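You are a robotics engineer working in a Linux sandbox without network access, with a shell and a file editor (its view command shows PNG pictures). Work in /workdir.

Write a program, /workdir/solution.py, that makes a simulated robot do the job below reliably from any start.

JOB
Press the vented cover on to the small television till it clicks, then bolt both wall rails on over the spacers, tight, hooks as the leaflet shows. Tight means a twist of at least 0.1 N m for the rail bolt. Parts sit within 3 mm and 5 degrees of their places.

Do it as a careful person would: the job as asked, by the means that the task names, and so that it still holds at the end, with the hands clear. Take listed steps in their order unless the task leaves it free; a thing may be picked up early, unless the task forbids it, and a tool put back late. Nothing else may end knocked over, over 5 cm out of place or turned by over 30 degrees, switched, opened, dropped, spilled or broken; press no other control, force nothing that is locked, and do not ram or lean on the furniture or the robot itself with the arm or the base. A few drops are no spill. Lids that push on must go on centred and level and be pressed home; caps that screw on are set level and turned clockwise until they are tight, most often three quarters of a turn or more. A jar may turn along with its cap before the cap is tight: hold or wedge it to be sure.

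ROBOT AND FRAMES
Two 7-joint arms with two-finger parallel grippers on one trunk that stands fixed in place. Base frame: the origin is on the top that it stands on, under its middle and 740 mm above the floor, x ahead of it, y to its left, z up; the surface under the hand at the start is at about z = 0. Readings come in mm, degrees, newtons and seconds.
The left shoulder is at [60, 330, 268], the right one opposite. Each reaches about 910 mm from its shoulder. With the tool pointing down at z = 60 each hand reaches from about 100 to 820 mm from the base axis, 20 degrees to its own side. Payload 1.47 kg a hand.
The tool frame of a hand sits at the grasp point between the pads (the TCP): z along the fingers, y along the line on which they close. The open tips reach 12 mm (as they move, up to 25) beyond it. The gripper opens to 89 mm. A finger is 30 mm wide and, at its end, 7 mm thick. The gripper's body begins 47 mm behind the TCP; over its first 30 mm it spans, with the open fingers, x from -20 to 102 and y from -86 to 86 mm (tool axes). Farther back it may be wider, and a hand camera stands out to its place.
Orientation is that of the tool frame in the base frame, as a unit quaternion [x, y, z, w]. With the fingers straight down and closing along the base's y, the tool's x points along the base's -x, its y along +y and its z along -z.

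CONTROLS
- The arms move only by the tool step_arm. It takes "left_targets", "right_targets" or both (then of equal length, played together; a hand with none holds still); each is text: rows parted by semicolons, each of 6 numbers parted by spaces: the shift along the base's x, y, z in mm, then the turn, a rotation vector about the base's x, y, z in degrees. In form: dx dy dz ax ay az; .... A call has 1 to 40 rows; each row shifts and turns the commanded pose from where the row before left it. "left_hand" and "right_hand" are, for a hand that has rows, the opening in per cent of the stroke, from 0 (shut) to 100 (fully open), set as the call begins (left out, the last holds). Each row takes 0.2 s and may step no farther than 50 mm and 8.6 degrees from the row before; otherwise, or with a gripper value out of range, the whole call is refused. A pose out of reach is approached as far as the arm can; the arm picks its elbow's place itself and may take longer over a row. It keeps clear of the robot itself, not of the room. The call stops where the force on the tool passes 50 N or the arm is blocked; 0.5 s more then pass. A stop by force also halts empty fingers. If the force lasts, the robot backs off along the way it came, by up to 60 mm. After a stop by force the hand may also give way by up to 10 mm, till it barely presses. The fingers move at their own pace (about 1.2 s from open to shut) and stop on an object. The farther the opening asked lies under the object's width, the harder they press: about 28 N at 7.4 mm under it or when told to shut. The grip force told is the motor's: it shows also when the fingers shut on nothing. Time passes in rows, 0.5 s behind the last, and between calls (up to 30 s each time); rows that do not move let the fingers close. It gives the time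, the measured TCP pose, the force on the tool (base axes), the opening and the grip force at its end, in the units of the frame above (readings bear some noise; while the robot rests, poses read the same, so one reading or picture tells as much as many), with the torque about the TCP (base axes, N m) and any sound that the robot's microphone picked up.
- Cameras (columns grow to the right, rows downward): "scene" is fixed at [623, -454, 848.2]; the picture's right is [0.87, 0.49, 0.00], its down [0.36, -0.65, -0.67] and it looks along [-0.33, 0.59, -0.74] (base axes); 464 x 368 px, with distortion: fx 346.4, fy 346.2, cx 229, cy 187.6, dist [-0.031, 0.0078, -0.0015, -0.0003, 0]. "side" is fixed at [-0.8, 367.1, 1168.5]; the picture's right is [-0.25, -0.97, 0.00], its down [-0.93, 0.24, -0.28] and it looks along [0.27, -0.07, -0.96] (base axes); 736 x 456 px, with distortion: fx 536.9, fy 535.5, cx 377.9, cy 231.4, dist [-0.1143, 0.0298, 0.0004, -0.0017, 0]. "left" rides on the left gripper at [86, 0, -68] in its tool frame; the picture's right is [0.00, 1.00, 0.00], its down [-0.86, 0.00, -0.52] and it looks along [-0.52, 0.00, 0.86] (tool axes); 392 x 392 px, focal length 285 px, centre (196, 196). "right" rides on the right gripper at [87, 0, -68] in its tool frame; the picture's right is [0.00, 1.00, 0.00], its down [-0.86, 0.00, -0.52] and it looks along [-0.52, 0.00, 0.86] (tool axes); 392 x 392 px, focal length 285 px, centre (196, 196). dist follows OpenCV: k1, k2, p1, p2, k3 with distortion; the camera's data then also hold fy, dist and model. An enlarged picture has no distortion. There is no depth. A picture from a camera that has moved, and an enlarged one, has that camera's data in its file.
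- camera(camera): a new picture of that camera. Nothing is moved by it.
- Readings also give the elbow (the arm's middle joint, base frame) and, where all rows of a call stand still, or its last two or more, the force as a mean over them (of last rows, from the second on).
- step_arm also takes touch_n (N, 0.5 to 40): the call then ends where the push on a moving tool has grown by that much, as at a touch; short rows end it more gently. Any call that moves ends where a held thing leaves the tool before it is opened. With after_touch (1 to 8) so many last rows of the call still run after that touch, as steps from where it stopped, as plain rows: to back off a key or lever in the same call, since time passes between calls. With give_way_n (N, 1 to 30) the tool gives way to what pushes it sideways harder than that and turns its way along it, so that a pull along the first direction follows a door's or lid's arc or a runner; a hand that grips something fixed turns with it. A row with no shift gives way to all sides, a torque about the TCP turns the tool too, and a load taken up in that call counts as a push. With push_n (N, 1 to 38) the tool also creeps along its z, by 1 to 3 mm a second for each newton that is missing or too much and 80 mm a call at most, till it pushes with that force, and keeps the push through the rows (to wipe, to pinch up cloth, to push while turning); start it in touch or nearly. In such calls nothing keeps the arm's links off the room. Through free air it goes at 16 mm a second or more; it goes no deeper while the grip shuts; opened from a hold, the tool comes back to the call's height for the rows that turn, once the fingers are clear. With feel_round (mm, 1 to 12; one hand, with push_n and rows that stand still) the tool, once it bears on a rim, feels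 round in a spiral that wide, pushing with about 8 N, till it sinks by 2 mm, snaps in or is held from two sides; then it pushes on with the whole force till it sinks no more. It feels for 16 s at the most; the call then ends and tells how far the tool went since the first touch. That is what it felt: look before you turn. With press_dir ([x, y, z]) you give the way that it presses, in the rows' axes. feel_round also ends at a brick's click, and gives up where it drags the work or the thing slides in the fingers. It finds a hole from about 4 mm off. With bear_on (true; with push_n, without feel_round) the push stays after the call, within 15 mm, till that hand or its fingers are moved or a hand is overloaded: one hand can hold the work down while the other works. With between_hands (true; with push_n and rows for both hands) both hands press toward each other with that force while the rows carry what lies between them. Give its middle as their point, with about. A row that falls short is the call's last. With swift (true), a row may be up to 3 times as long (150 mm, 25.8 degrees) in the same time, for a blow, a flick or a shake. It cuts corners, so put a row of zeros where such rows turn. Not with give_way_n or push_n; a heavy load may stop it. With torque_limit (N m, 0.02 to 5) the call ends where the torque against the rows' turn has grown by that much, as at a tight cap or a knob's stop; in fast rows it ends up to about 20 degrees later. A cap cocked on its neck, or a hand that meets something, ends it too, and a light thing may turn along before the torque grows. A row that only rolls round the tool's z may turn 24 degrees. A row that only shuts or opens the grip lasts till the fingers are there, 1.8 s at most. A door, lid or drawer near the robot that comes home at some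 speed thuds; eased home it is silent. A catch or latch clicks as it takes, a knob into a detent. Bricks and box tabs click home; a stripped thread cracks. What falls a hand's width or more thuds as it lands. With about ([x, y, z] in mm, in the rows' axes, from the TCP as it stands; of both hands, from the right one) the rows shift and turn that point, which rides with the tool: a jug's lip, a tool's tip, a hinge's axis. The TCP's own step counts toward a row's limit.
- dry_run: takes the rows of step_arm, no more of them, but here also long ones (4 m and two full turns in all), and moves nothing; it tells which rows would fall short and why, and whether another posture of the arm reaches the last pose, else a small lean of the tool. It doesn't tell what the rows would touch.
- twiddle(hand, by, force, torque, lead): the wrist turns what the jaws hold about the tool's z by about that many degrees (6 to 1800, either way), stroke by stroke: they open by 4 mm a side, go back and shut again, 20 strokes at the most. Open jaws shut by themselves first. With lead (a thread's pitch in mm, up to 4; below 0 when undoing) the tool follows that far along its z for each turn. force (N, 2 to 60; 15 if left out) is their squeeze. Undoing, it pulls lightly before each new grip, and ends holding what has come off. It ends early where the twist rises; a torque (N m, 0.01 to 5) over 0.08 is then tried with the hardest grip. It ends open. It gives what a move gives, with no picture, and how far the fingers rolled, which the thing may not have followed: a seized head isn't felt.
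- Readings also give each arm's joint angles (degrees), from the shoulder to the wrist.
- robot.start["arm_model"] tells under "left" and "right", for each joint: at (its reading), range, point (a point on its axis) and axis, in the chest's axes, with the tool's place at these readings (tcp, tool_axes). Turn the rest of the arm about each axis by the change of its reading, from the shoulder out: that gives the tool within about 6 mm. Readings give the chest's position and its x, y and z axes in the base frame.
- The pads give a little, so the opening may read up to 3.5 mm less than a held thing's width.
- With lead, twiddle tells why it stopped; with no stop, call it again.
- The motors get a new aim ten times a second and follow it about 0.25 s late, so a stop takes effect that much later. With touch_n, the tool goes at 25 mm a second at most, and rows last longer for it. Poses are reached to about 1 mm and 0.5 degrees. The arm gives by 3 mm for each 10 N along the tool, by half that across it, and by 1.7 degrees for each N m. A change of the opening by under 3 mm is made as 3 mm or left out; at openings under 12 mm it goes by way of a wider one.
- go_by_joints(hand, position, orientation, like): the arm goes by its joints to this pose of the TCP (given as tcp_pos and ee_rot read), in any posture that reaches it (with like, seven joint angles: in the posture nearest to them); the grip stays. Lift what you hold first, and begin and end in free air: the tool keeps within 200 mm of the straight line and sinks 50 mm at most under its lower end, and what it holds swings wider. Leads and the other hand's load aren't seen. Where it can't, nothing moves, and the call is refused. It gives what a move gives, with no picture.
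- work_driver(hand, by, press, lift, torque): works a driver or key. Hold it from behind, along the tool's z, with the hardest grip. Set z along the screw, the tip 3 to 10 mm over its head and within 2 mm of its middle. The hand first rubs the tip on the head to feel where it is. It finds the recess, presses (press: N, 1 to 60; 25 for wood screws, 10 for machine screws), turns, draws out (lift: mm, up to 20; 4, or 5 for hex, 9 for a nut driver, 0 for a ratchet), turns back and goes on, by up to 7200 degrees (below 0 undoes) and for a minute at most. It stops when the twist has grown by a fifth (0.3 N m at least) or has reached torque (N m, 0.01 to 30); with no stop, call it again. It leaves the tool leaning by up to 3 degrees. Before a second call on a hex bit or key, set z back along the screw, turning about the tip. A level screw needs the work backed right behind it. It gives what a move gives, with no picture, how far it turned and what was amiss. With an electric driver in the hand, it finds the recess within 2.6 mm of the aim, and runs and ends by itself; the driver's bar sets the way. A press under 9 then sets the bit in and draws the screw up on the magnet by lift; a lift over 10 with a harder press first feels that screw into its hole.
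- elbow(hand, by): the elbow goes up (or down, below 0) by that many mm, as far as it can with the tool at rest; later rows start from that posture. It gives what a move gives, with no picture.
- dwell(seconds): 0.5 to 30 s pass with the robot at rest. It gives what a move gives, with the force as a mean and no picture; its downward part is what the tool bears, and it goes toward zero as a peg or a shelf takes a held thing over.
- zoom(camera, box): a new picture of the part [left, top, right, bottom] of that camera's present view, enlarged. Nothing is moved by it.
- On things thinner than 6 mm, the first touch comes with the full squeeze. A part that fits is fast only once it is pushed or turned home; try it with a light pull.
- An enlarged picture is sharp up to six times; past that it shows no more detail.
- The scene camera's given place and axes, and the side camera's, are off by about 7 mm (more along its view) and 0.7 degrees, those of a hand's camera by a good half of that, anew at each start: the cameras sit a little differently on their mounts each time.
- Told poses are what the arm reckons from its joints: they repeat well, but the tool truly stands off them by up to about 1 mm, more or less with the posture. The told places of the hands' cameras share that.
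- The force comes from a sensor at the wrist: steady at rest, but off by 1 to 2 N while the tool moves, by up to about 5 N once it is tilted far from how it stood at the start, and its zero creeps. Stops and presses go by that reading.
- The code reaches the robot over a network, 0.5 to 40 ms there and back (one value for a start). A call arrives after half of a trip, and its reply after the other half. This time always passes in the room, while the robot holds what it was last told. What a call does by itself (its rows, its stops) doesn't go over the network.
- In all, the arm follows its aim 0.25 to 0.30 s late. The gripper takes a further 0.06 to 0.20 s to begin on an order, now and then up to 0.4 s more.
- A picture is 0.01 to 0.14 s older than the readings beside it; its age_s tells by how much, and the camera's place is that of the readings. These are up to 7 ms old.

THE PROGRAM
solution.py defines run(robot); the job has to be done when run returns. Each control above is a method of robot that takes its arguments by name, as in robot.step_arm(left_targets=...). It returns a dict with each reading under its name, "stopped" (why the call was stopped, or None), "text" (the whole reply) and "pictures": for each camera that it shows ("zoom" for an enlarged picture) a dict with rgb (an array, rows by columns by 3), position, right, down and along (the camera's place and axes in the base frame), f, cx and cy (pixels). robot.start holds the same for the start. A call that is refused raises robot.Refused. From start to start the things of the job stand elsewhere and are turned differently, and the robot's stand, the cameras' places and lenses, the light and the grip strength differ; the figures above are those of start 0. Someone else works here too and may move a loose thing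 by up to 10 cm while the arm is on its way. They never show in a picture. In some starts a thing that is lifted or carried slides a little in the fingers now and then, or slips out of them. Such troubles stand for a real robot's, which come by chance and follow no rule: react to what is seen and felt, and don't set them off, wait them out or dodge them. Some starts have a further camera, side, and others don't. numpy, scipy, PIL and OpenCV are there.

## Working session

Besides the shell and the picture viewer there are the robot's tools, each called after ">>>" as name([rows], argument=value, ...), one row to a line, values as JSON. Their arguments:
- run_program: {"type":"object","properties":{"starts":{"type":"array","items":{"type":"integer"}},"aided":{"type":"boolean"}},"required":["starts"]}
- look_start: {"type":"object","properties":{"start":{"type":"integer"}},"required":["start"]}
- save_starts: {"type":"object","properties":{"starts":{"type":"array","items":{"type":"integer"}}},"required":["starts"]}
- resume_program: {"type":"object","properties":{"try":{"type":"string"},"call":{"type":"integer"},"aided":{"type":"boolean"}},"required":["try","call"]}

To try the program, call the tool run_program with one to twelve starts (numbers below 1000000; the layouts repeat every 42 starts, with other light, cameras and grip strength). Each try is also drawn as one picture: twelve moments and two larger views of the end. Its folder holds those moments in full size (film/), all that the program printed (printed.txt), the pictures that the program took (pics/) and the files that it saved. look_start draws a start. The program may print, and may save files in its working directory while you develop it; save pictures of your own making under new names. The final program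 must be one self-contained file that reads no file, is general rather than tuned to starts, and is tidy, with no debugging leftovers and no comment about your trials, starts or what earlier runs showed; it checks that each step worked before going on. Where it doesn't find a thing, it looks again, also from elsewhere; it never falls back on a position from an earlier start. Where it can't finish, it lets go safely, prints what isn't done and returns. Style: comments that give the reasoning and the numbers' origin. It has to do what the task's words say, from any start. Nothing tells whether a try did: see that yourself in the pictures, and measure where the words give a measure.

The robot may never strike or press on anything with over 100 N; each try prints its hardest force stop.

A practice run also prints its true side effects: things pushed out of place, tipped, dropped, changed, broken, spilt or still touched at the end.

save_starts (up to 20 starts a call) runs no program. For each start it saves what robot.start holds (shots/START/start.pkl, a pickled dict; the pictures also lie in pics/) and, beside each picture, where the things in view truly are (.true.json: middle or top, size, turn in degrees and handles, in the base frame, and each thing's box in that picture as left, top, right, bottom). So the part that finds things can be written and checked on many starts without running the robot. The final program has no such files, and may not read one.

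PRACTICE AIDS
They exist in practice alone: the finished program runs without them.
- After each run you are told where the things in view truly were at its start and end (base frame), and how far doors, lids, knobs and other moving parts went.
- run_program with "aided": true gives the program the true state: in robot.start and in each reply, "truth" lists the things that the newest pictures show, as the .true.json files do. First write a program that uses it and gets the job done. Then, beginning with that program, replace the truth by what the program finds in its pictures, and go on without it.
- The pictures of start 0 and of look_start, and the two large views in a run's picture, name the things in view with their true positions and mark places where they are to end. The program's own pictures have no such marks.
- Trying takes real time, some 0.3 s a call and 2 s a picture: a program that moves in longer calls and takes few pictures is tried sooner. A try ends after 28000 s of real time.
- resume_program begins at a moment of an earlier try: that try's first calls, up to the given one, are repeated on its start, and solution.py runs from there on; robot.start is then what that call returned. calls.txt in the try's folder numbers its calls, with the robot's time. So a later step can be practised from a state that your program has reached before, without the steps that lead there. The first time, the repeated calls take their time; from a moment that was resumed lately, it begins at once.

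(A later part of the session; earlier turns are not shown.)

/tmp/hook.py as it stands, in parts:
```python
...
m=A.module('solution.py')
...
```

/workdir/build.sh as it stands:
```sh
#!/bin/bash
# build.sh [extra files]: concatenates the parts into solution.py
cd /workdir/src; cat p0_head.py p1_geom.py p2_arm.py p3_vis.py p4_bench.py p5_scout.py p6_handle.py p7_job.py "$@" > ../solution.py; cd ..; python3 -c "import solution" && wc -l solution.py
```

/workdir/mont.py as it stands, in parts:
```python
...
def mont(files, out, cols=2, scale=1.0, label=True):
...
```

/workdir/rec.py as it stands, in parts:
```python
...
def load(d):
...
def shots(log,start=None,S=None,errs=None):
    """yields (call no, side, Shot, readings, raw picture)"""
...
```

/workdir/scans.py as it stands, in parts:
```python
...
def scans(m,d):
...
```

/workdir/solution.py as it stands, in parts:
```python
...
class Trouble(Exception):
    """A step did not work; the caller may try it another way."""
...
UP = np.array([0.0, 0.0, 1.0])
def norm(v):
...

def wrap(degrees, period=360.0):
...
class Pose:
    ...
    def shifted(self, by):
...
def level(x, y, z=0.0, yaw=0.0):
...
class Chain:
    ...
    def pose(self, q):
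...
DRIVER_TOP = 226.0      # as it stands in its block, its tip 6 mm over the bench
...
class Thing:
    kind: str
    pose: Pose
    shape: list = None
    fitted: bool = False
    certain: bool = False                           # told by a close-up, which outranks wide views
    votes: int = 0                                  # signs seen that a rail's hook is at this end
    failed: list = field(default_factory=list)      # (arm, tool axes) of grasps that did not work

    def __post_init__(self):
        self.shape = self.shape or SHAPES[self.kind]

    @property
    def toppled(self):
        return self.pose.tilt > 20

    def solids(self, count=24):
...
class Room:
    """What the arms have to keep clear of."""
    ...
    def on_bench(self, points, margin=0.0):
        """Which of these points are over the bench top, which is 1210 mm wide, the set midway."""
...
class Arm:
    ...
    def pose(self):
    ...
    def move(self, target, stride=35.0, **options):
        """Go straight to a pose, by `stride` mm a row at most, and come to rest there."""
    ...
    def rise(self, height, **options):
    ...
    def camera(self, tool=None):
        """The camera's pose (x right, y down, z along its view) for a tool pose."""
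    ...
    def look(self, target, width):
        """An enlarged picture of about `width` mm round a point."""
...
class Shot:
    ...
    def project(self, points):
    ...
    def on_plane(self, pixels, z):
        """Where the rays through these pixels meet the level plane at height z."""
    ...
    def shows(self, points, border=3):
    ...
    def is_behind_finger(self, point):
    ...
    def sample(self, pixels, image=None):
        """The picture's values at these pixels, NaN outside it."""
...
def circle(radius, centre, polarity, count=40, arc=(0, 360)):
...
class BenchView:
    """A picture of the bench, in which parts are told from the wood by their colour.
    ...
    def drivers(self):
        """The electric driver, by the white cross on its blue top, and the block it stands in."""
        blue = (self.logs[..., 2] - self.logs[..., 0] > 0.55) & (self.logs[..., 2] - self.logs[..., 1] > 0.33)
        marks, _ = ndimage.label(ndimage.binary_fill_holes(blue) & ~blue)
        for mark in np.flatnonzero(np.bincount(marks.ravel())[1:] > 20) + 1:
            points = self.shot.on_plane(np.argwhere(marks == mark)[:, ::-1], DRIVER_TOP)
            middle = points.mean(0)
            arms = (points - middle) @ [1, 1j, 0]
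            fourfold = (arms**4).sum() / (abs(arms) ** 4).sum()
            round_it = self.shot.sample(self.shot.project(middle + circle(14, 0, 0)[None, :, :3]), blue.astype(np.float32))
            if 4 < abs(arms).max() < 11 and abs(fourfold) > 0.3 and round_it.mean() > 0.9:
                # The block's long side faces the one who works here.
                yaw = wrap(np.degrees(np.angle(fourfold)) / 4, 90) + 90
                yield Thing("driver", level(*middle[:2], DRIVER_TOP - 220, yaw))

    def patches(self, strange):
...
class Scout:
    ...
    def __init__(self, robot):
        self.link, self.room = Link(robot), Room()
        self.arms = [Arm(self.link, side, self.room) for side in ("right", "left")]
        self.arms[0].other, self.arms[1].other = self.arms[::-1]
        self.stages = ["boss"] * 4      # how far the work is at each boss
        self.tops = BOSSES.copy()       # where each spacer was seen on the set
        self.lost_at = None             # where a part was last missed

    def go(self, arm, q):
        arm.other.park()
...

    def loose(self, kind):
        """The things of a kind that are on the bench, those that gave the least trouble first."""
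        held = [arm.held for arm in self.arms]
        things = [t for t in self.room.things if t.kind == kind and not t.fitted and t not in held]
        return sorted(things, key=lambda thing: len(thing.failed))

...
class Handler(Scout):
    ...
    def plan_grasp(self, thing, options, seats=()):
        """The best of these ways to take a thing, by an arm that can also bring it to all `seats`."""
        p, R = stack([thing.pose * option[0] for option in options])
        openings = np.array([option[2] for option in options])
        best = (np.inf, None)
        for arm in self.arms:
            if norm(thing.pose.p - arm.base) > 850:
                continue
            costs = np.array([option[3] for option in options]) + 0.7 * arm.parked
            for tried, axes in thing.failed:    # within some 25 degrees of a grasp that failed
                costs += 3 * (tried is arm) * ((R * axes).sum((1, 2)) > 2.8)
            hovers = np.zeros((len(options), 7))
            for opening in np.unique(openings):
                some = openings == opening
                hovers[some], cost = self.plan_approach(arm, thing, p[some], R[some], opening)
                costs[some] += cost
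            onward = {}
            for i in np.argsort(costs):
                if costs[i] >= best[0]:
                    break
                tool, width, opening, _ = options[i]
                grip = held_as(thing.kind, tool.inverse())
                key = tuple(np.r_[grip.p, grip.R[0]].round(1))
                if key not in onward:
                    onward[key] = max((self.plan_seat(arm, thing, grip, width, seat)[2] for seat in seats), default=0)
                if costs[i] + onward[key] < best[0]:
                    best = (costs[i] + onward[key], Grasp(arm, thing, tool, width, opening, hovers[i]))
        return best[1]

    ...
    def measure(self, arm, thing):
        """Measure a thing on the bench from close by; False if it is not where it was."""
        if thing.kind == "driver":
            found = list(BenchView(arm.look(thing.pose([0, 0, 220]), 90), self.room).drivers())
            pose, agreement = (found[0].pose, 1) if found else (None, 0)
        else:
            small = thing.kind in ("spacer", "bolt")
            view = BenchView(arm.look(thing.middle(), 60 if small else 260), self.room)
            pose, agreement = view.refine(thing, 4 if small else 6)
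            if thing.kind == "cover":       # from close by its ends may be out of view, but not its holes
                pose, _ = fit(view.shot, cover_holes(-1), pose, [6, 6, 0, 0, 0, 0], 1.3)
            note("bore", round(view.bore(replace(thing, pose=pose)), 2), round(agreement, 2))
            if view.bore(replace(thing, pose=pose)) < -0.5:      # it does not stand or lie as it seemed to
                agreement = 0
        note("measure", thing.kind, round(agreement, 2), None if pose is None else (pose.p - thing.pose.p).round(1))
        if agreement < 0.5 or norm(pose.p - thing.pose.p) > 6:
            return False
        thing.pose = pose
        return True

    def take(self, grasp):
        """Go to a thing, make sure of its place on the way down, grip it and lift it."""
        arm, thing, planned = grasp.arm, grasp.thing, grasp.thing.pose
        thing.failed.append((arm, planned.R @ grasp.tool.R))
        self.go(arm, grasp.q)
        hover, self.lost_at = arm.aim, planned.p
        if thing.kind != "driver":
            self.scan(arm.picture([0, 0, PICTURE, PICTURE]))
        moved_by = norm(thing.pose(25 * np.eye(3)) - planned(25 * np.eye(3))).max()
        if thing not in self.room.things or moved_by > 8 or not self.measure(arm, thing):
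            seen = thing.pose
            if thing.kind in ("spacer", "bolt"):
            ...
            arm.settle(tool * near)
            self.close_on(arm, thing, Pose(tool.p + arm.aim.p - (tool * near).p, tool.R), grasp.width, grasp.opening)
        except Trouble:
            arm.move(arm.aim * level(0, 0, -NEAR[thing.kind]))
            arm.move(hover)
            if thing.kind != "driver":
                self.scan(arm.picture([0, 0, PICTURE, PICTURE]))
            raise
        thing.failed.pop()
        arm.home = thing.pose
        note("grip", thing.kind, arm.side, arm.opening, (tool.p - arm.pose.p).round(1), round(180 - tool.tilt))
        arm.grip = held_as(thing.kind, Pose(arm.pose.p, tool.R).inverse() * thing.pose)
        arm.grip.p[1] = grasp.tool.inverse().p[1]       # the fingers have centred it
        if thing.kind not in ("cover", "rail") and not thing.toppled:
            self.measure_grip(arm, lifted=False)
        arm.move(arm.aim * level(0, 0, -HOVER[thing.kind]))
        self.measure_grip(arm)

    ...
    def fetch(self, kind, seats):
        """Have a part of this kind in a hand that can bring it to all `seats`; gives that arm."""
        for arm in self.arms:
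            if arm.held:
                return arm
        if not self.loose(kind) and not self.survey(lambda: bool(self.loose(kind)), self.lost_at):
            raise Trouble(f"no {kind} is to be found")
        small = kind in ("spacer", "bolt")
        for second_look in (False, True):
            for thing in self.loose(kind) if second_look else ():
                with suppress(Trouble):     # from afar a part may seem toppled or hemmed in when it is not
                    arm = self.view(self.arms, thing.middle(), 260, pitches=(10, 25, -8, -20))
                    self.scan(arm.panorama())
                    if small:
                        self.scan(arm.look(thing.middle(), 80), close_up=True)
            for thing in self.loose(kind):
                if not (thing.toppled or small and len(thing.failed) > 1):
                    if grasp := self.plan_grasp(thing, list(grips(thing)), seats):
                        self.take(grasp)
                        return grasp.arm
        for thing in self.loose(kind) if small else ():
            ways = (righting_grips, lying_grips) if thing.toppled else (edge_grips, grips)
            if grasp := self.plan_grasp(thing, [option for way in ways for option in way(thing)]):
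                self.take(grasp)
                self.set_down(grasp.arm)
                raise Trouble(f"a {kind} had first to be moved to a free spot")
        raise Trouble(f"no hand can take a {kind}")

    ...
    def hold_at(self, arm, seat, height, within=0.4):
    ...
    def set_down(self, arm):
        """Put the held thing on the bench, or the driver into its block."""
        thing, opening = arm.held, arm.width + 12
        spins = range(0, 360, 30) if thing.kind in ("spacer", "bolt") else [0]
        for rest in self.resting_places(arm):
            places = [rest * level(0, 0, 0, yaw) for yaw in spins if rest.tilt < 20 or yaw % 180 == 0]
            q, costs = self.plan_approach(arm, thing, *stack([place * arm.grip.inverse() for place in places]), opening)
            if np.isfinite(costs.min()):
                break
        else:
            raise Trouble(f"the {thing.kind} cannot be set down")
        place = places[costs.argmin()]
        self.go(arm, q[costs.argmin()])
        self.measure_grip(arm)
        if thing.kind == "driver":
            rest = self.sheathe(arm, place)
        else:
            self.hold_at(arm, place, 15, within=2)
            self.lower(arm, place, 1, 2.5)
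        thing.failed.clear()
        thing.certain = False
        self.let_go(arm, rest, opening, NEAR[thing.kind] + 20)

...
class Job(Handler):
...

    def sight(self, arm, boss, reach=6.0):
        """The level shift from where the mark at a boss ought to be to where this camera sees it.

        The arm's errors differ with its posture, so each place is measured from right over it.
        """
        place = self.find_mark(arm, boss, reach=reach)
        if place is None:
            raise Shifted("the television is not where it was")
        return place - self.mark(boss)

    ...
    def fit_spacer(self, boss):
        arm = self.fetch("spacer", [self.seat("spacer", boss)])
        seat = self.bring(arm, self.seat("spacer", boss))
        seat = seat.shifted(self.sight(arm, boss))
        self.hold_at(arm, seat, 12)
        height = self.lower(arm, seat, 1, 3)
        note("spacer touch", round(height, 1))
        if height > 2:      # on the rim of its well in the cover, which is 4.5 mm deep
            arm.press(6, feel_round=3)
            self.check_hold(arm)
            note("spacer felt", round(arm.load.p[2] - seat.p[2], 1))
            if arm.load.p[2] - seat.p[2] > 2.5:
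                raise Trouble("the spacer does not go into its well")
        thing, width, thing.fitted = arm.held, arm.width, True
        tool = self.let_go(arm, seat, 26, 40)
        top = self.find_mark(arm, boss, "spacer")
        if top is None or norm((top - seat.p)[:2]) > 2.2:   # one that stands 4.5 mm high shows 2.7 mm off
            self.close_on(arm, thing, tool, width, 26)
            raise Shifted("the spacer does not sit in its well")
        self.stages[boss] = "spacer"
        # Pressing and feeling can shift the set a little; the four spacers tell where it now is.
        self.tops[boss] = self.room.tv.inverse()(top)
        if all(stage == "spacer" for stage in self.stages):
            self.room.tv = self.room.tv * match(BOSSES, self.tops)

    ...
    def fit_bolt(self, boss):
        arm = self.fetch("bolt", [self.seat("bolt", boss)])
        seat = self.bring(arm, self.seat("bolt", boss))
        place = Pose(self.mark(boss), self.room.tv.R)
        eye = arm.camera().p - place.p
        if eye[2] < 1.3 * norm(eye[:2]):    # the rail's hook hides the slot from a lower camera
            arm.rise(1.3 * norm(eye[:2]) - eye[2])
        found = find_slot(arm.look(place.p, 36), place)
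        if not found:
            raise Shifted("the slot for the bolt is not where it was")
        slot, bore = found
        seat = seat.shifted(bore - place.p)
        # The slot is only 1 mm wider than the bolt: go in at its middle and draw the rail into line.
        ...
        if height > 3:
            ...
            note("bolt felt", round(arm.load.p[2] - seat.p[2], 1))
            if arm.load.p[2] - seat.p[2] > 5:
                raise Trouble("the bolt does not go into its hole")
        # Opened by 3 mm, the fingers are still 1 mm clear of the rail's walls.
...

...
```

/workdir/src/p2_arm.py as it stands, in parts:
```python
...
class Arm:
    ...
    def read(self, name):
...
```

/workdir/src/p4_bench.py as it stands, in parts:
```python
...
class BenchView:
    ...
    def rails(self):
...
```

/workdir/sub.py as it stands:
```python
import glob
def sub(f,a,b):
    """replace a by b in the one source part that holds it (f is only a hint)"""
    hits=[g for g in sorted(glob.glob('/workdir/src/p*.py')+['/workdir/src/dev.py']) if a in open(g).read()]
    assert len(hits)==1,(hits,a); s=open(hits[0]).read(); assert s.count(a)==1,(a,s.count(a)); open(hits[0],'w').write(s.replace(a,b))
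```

View /workdir/v/b.png

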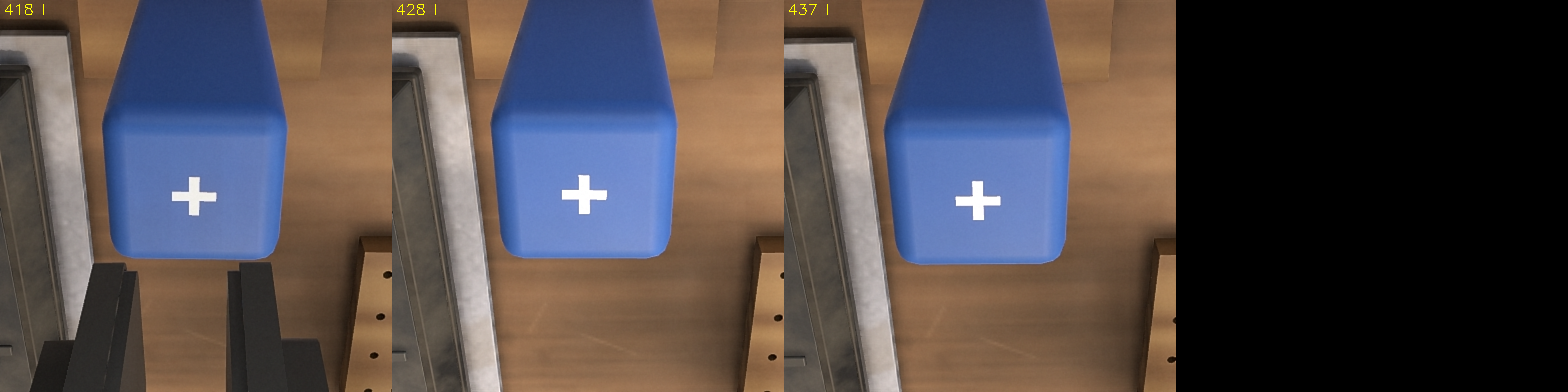

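View /workdir/v/a.png

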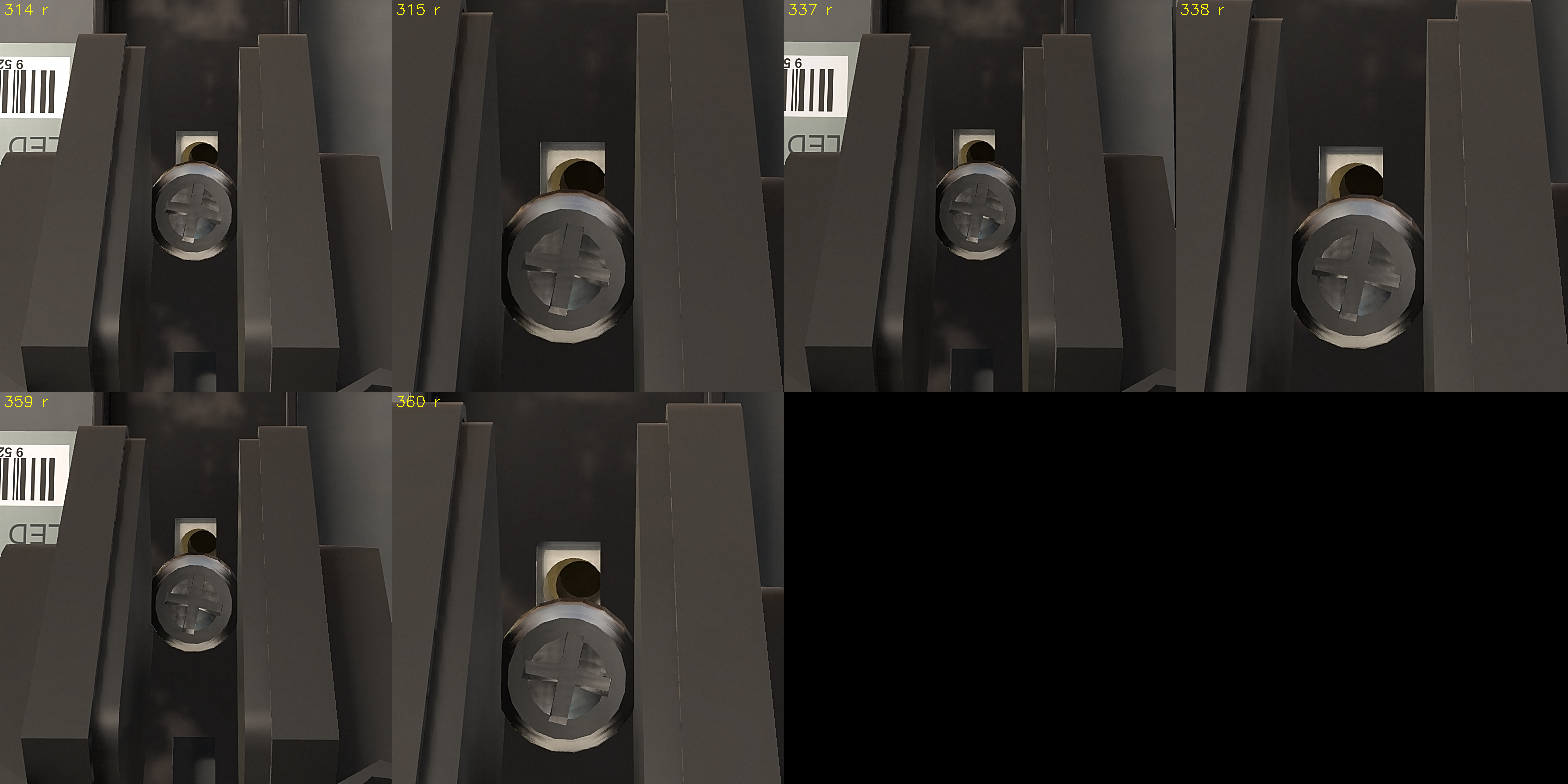

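```bash
cd /workdir
cat > railstat.py <<'EOF'
"""rail offsets along the work: after laying, at each bolt, and true at the end"""
import sys,re,numpy as np
from rec import load
for d in sys.argv[1:]:
    L=open(d+'/notes.txt').read().split('\n'); out=[]
    for i,l in enumerate(L):
        if 'rail error' in l: out.append('E'+re.sub(r'[a-z\(\) ]','',l.split('rail error')[1]))
        if ' bolt touch ' in l and 'touch 2 ' not in l: out.append('B'+re.sub(r' +',' ',[x for x in L[:i] if ' slot ' in x][-1].split('[')[1][:-1].strip())+f" h{l.split()[3]}")
        if 'bolt felt' in l: out.append('FELT')
    st,log=load(d); rails={}; sp={}
    for n,kw,r in log:
        T=[] if isinstance(r,str) else r.get('truth',[]); T=T['things'] if isinstance(T,dict) else T
        for t in T:
            if t['name']=='short wall rail' and abs(t['centre'][2]-82)<1.5: rails[round((t['centre'][1]-10)/50)]=t['centre'][:2]
            if t['name']=='vented cover' and abs(t['centre'][2]-56)<1.5: c=np.array(t['centre'][:2])
    print(d[5:],[np.round([v[0]-c[0],abs(v[1]-c[1])-50],1).tolist() for k,v in sorted(rails.items(),reverse=True)],*out,sep=' | ')
EOF
python3 railstat.py runs/030_* runs/031_* 2>&1 | cut -c1-220
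```

```text
030_start177 | [[0.0, 0.0], [1.0, 0.0]] | E[-0.7,1.1],0.18 | E[0.5,0.3],0.19 | E[0.6,0.6],0.52 | B0.6 0.4 h1.8 | B0.6 0.7 h1.9 | B0.4 0.2 h-0.1 | B0.6 0.5 h-0.2
030_start178 | [[1.0, 0.0], [0.0, 1.0]] | E[0.,0.4],-0.14 | E[-0.6,-0.2],0.33 | B-0.5 -0.7 h15.2 | B-0.4 0.3 h2.4 | B-0.1 0.7 h0.6 | B0.2 0.2 h0.5
030_start180 | [[0.0, 0.0], [1.0, 0.0]] | E[-1.,0.5],-0.37 | E[-0.,-0.7],0.45 | E[0.6,-0.3],0.01 | B0.7 -0.4 h-0.5 | B0.5 -0.3 h-0.4 | B-1. 0.7 h-0.3 | B-0.7 0.1 h1.6
030_start181 | [[1.0, -1.0], [0.0, 1.0]] | E[0.5,0.7],-0.25 | E[0.4,0.1],-0.4 | B0. 0.5 h1.9 | B0.5 -0.1 h2.3 | B1. 1.1 h1.8 | B0. 0.4 h-0.6
030_start183 | [[-1.0, 0.0], [1.0, 0.0]] | E[-0.5,0.3],-0.22 | E[0.3,-0.1],0.12 | B0.7 0.1 h1.9 | B0.6 0.6 h2.5 | B-0.4 1.1 h14.6 | B-0. 0.5 h1.4
030_start186 | [[-2.0, -1.0], [1.0, 1.0]] | E[-0.5,-0.3],0.25 | E[0.6,0.1],-0.32 | B0.8 0.4 h1.8 | B0.6 0. h1.5 | B0.1 -0.5 h1.2 | B-1.1 0. h1.8
030_start187 | [[0.0, 0.0], [2.0, 1.0]] | E[0.7,0.1],-0.02 | E[1.3,0.1],-0.1 | B2.2 0.3 h1.7 | B1.1 0.2 h2.3 | B1.1 0.2 h-0.1 | B0.5 0.3 h-0.3
030_start188 | [[0.0, -1.0], [-1.0, 0.0]] | E[0.4,0.2],-0.18 | E[-0.7,-0.2],-0.43 | B-0.6 0.1 h2.5 | B-0.8 -0.6 h0.1 | B0.3 0.4 h-0.4 | B0.3 0.1 h-0.6
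030_start189 | [[0.0, 0.0], [0.0, 0.0]] | E[-0.8,0.4],-0.16 | E[-0.3,-0.1],0.81 | B0.3 -0.5 h2.2 | B-0.9 0.9 h1.7 | B-0.8 0.7 h0.2 | B-0.8 0.4 h1.9
030_start190 | [[0.0, 0.0], [1.0, 0.0]] | E[-0.,0.1],-0.24 | E[0.1,0.2],0.18 | B0.1 -0. h-0.3 | B0. 0.3 h2.4 | B-0.1 0.3 h0.2 | B-0. -0.1 h2.1
030_start192 | [[1.0, 0.0], [0.0, 0.0]] | E[0.1,-0.3],0.11 | E[0.,0.5],0.47 | B0. 0.4 h0.2 | B-0.1 1.2 h0.2 | B0.3 -0.1 h-0.0 | B-0.3 -0.1 h0.2
030_start193 | [[0.0, 0.0], [0.0, -1.0]] | E[0.9,-0.7],0.48 | E[-0.7,-0.],-0.11 | E[0.1,0.7],-0.05 | B-0.3 0.7 h2.4 | B0.7 0.8 h2.1 | B-1. 0.1 h-0.1 | B-0.9 -0.1 h0.1
031_start194 | [[0.0, 0.0], [1.0, 0.0]] | E[0.3,-0.],0.25 | E[0.2,0.1],-0.14 | B0.5 0.3 h1.1 | B0.1 0. h-0.0 | B0.7 -0.1 h-0.3 | B-0.3 0.2 h-0.4
031_start195 | [[1.0, 0.0], [1.0, 0.0]] | E[0.4,0.2],0.96 | E[-0.7,1.2],0.22 | E[0.3,0.2],-0.21 | B0.5 0.5 h0.2 | B0.6 -0. h0.4 | B0.8 -0.6 h1.7 | B0.3 1. h0.2
031_start196 | [[1.0, 0.0], [1.0, 0.0]] | E[-0.2,-0.2],-0.5 | E[1.1,0.5],0.48 | B0.6 0.2 h1.7 | B1.3 1.1 h14.8 | B-0. 0.4 h2.1 | B-0.1 -0.7 h1.6
031_start197 | [[0.0, 0.0], [3.0, -1.0]] | E[0.2,-0.6],-0.58 | E[-0.2,0.5],0.31 | B-0.2 0.8 h8.5 | FELT | B1.7 -0. h2.3 | B1.7 -1.6 h15.2 | B-0.2 -0. h0.0 | B0.4 -0.5 h-0.2
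031_start198 | [[1.0, 0.0], [0.0, 0.0]] | E[0.6,-0.4],0.27 | E[-0.5,0.],0.06 | B-0.1 -0.1 h-0.2 | B-0.9 0.2 h1.5 | B1.1 -0.4 h1.9 | B0.4 -0.2 h-0.1
031_start199 | [[1.0, 0.0], [2.0, 1.0]] | E[-0.1,0.2],0.32 | E[1.1,-0.4],0.41 | B1.8 -0.4 h1.8 | B0.5 -0.1 h1.4 | B0.3 0. h1.9 | B0. 0.6 h1.2
031_start200 | [[-1.0, 0.0], [0.0, 0.0]] | E[-1.1,-0.9],-0.15 | E[0.,0.3],-0.17 | B-0.3 0.4 h1.5 | B0.2 0.2 h1.8 | B-1.3 -0.7 h-0.1 | B-0.6 -0.9 h0.3
031_start201 | [[1.0, 1.0], [1.0, 0.0]] | E[-0.1,0.3],-0.01 | E[0.3,0.],0.17 | B0.3 -0.2 h1.5 | B0.4 0.2 h2.1 | B0. 0.3 h1.6 | B-0.4 0.2 h0.1
031_start202 | [[0.0, -1.0], [1.0, 1.0]] | E[0.8,-0.4],-0.22 | E[0.2,0.4],0.45 | B1.1 -0.3 h-0.1 | B-0.3 1.1 h0.1 | B0.8 -0.2 h-0.1 | B0.6 -0.6 h-0.0
031_start203 | [[-1.0, -1.0], [1.0, 0.0]] | E[0.2,-0.7],0.63 | E[-0.6,-0.7],-0.3 | E[0.2,-0.7],0.13 | B0.6 -0.7 h1.8 | B-0.3 -0.5 h1.9 | B-1.2 -0.4 h-0.2 | B-0.3 -0.9 h1.3
031_start204 | [[0.0, -1.0], [2.0, 0.0]] | E[-0.5,0.1],-0.09 | E[0.1,0.4],0.13 | B0. 0.3 h1.1 | B0.3 0.5 h1.2 | B-0.7 0.1 h2.0 | B-0.4 -0. h-0.2
031_start223 | [[0.0, -1.0], [0.0, 0.0]] | E[0.5,-0.2],-0.73 | E[-0.,-0.2],0.0 | B-0.5 0. h1.7 | B0.3 -0.2 h2.1 | B0.3 0.5 h1.7 | B0. -0.9 h-0.4
```

```bash
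cd /workdir && cat > /tmp/e.py <<'EOF'
from sub import sub
sub('', '''        blue = (self.logs[..., 2] - self.logs[..., 0] > 0.55) & (self.logs[..., 2] - self.logs[..., 1] > 0.33)
        marks, _ = ndimage.label(ndimage.binary_fill_holes(blue) & ~blue)
        for mark in np.flatnonzero(np.bincount(marks.ravel())[1:] > 20) + 1:
            points = self.shot.on_plane(np.argwhere(marks == mark)[:, ::-1], DRIVER_TOP)
            middle = points.mean(0)
            arms = (points - middle) @ [1, 1j, 0]
            fourfold = (arms**4).sum() / (abs(arms) ** 4).sum()
            round_it = self.shot.sample(self.shot.project(middle + circle(14, 0, 0)[None, :, :3]), blue.astype(np.float32))
            if 4 < abs(arms).max() < 11 and abs(fourfold) > 0.3 and round_it.mean() > 0.9:
                # The block's long side faces the one who works here.
                yaw = wrap(np.degrees(np.angle(fourfold)) / 4, 90) + 90
                yield Thing("driver", level(*middle[:2], DRIVER_TOP - 220, yaw))
''', '''        blueness = np.minimum(self.logs[..., 2] - self.logs[..., 0], (self.logs[..., 2] - self.logs[..., 1]) / 0.6)
        for least in (0.55, 0.35, 0.2):     # a lamp mirrored in the top pales it
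            blue = blueness > least
            marks, _ = ndimage.label(ndimage.binary_fill_holes(blue) & ~blue)
            for mark in np.flatnonzero(np.bincount(marks.ravel())[1:] > 20) + 1:
                points = self.shot.on_plane(np.argwhere(marks == mark)[:, ::-1], DRIVER_TOP)
                middle = points.mean(0)
                arms = (points - middle) @ [1, 1j, 0]
                fourfold = (arms**4).sum() / (abs(arms) ** 4).sum()
                ring = self.shot.project(middle + circle(14, 0, 0)[None, :, :3])
                if (4 < abs(arms).max() < 11 and abs(fourfold) > 0.3 and self.room.on_bench(middle)
                        and self.shot.sample(ring, blue.astype(np.float32)).mean() > 0.9):
                    # The block's long side faces the one who works here.
                    yaw = wrap(np.degrees(np.angle(fourfold)) / 4, 90) + 90
                    return [Thing("driver", level(*middle[:2], DRIVER_TOP - 220, yaw))]
        return []
''')
sub('', '''found = list(BenchView(arm.look(thing.pose([0, 0, 220]), 90), self.room).drivers())''', '''found = BenchView(arm.look(thing.pose([0, 0, 220]), 90), self.room).drivers()''')
sub('', '''    failed: list = field(default_factory=list)      # (arm, tool axes) of grasps that did not work
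''', '')
sub('', '''        self.lost_at = None             # where a part was last missed
''', '''        self.lost_at = None             # where a part was last missed
        self.failed = []                # (place, arm, tool axes) of grasps that did not work
''')
sub('', '''    def loose(self, kind):''', '''    def failures(self, thing):
        return [(arm, axes) for place, arm, axes in self.failed if norm(place - thing.middle()) < 15]

    def loose(self, kind):''')
sub('', '''key=lambda thing: len(thing.failed))''', '''key=lambda thing: len(self.failures(thing)))''')
sub('', '''for tried, axes in thing.failed:    # within''', '''for tried, axes in self.failures(thing):    # within''')
sub('', '''thing.failed.append((arm, planned.R @ grasp.tool.R))''', '''self.failed.append((thing.middle(), arm, planned.R @ grasp.tool.R))''')
sub('', '''        thing.failed.pop()
''', '''        self.failed.pop()
''')
sub('', '''small and len(thing.failed) > 1''', '''small and len(self.failures(thing)) > 1''')
sub('', '''        thing.failed.clear()
''', '')
sub('', '''            if arm.load.p[2] - seat.p[2] > 5:
                raise Trouble("the bolt does not go into its hole")''', '''            if arm.load.p[2] - seat.p[2] > 11:      # any lower, it is in the bore and drops once let go
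                raise Trouble("the bolt does not go into its hole")''')
sub('', '''        place = Pose(self.mark(boss), self.room.tv.R)
        eye = arm.camera().p - place.p
        if eye[2] < 1.3 * norm(eye[:2]):    # the rail's hook hides the slot from a lower camera
            arm.rise(1.3 * norm(eye[:2]) - eye[2])
''', '''        place = Pose(self.mark(boss), self.room.tv.R)
        self.uncover(arm, boss)
''')
sub('', '''    def sight(self, arm, boss, reach=6.0):''', '''    def uncover(self, arm, boss):
        """Move the hand that is over a boss so that its camera can see the mark there."""
        eye = arm.camera().p - self.mark(boss)
        aside = norm(eye[:2])
        if aside < 45:      # a leaning hand has its camera right over what it holds
            arm.move(arm.aim.shifted(20 * np.cross(arm.aim.R[:, 1], UP)))
        elif self.stages[boss] == "rail" and eye[2] < 1.3 * aside:      # the hook is in the way
            arm.rise(1.3 * aside - eye[2])

    def sight(self, arm, boss, reach=6.0):''')
sub('', '''        seat = seat.shifted(self.sight(arm, boss))
        self.hold_at(arm, seat, 12)''', '''        self.uncover(arm, boss)
        seat = seat.shifted(self.sight(arm, boss))
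        self.hold_at(arm, seat, 12)''')
EOF
PYTHONPATH=/workdir python3 /tmp/e.py; ./build.sh dev.py; grep -n "\.failed" solution.py
cat > /tmp/drv.py <<'EOF'
import sys,pickle,warnings; sys.path.insert(0,'/tmp'); sys.path.insert(0,'/workdir'); warnings.simplefilter('ignore')
from hook import *
def go(d):
    out=[]
    for n,shot,room,T in scans(m,d):
        f=m.BenchView(shot,room).drivers(); t=[t for t in T if t['kind']=='driver']
        if f: out.append((d[5:],n,'ok' if t and m.norm(f[0].pose.p[:2]-t[0]['centre'][:2])<8 else 'PHANTOM %s'%f[0].pose.p.round()))
        elif t and shot.shows(np.r_[t[0]['centre'][:2],226],25) and not shot.is_behind_finger(np.r_[t[0]['centre'][:2],226]): out.append((d[5:],n,'miss'))
    st,log=load(d); errs={}
    for l in open(d+'/notes.txt'):
        w=l.split()
        if w[1]=='cal':
            a,b=re.findall(r'\[.*?\]',l); errs[w[2]]=np.array(eval(a)); tv=eval(b)
    room=m.Room(); room.tv=m.level(tv[0],tv[1],0,tv[3])
    calls={int(l.split()[0]) for l in open(d+'/notes.txt') if 'measure driver' in l}
    for n,side,shot,rd,raw in shots(log,st,m,errs):
        if n in calls: out.append((d[5:],n,'ok' if m.BenchView(shot,room).drivers() else 'closemiss'))
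    return out
from multiprocessing import Pool
with Pool(2) as p: R=[r for o in p.map(go,sys.argv[1:],1) for r in o]
print(sum(r[2]=='ok' for r in R),[r for r in R if r[2]!='ok'])
EOF
python3 /tmp/drv.py runs/025_* runs/030_* runs/031_*
```

```text
2021 solution.py
1137:        self.failed = []                # (place, arm, tool axes) of grasps that did not work
1243:        return [(arm, axes) for place, arm, axes in self.failed if norm(place - thing.middle()) < 15]
1518:        self.failed.append((thing.middle(), arm, planned.R @ grasp.tool.R))
1547:        self.failed.pop()
148 [('025_start118', 259, 'miss'), ('025_start126', 85, 'PHANTOM [412. 805.   6.]'), ('030_start188', 49, 'PHANTOM [393. 234.   6.]'), ('031_start199', 84, 'PHANTOM [538. 634.   6.]'), ('031_start201', 59, 'PHANTOM [ 424. -127.    6.]')]
```

```bash
cd /workdir && cat > /tmp/drv2.py <<'EOF'
import sys,pickle,warnings; sys.path.insert(0,'/tmp'); sys.path.insert(0,'/workdir'); warnings.simplefilter('ignore')
from hook import *
from mont import mont
ims=[]
for d,c in [('025_start118',259),('025_start126',85),('030_start188',49),('031_start199',84),('031_start201',59)]:
    for n,shot,room,T in scans(m,'runs/'+d):
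        if n!=c: continue
        f=m.BenchView(shot,room).drivers(); t=[t for t in T if t['kind']=='driver']
        p=f[0].pose([0,0,220]) if f else np.r_[t[0]['centre'][:2],226]
        u,w=shot.project(p).astype(int); crop=cv2.getRectSubPix(shot.rgb.clip(0,255).astype(np.uint8),(128,128),(int(u),int(w)))
        ims.append(cv2.resize(crop[...,::-1],(256,256)))
mont(ims,'v/a.png',5,1.0)
EOF
python3 /tmp/drv2.py
```

```text
(no output)
```

View /workdir/v/a.png

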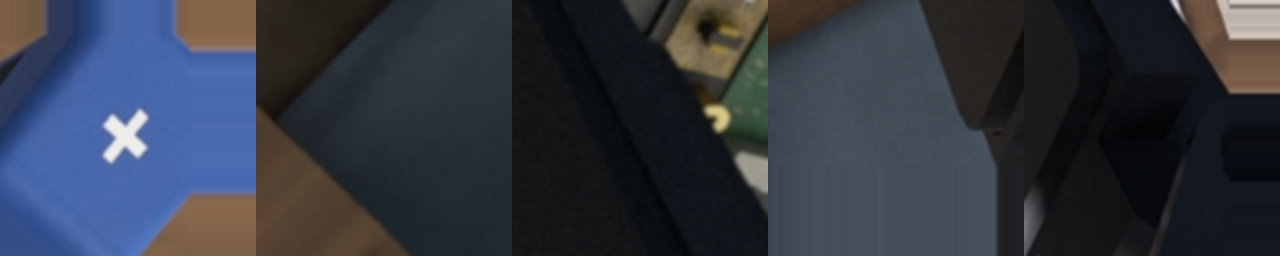

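```bash
cd /workdir; ls; wc -l src/*.py; cat build.sh
```

```text
again.py
build.sh
inhand.py
kin.py
lib0.py
log.py
mont.py
pano.py
pics
railstat.py
rec.py
replay.py
runs
scans.py
shots
showlog.py
solution.py
src
src_bak_0410
src_old1
start0
sub.py
summ.py
surv.py
truths.py
v
vis.py
    47 src/dev.py
    26 src/p0_head.py
   219 src/p1_geom.py
   353 src/p2_arm.py
   259 src/p3_vis.py
   260 src/p4_bench.py
   198 src/p5_scout.py
   412 src/p6_handle.py
   247 src/p7_job.py
    45 src/x_collect.py
    19 src/x_drop.py
    29 src/x_dry.py
    12 src/x_twist.py
  2126 total
#!/bin/bash
# build.sh [extra files]: concatenates the parts into solution.py
cd /workdir/src; cat p0_head.py p1_geom.py p2_arm.py p3_vis.py p4_bench.py p5_scout.py p6_handle.py p7_job.py "$@" > ../solution.py; cd ..; python3 -c "import solution" && wc -l solution.py
```

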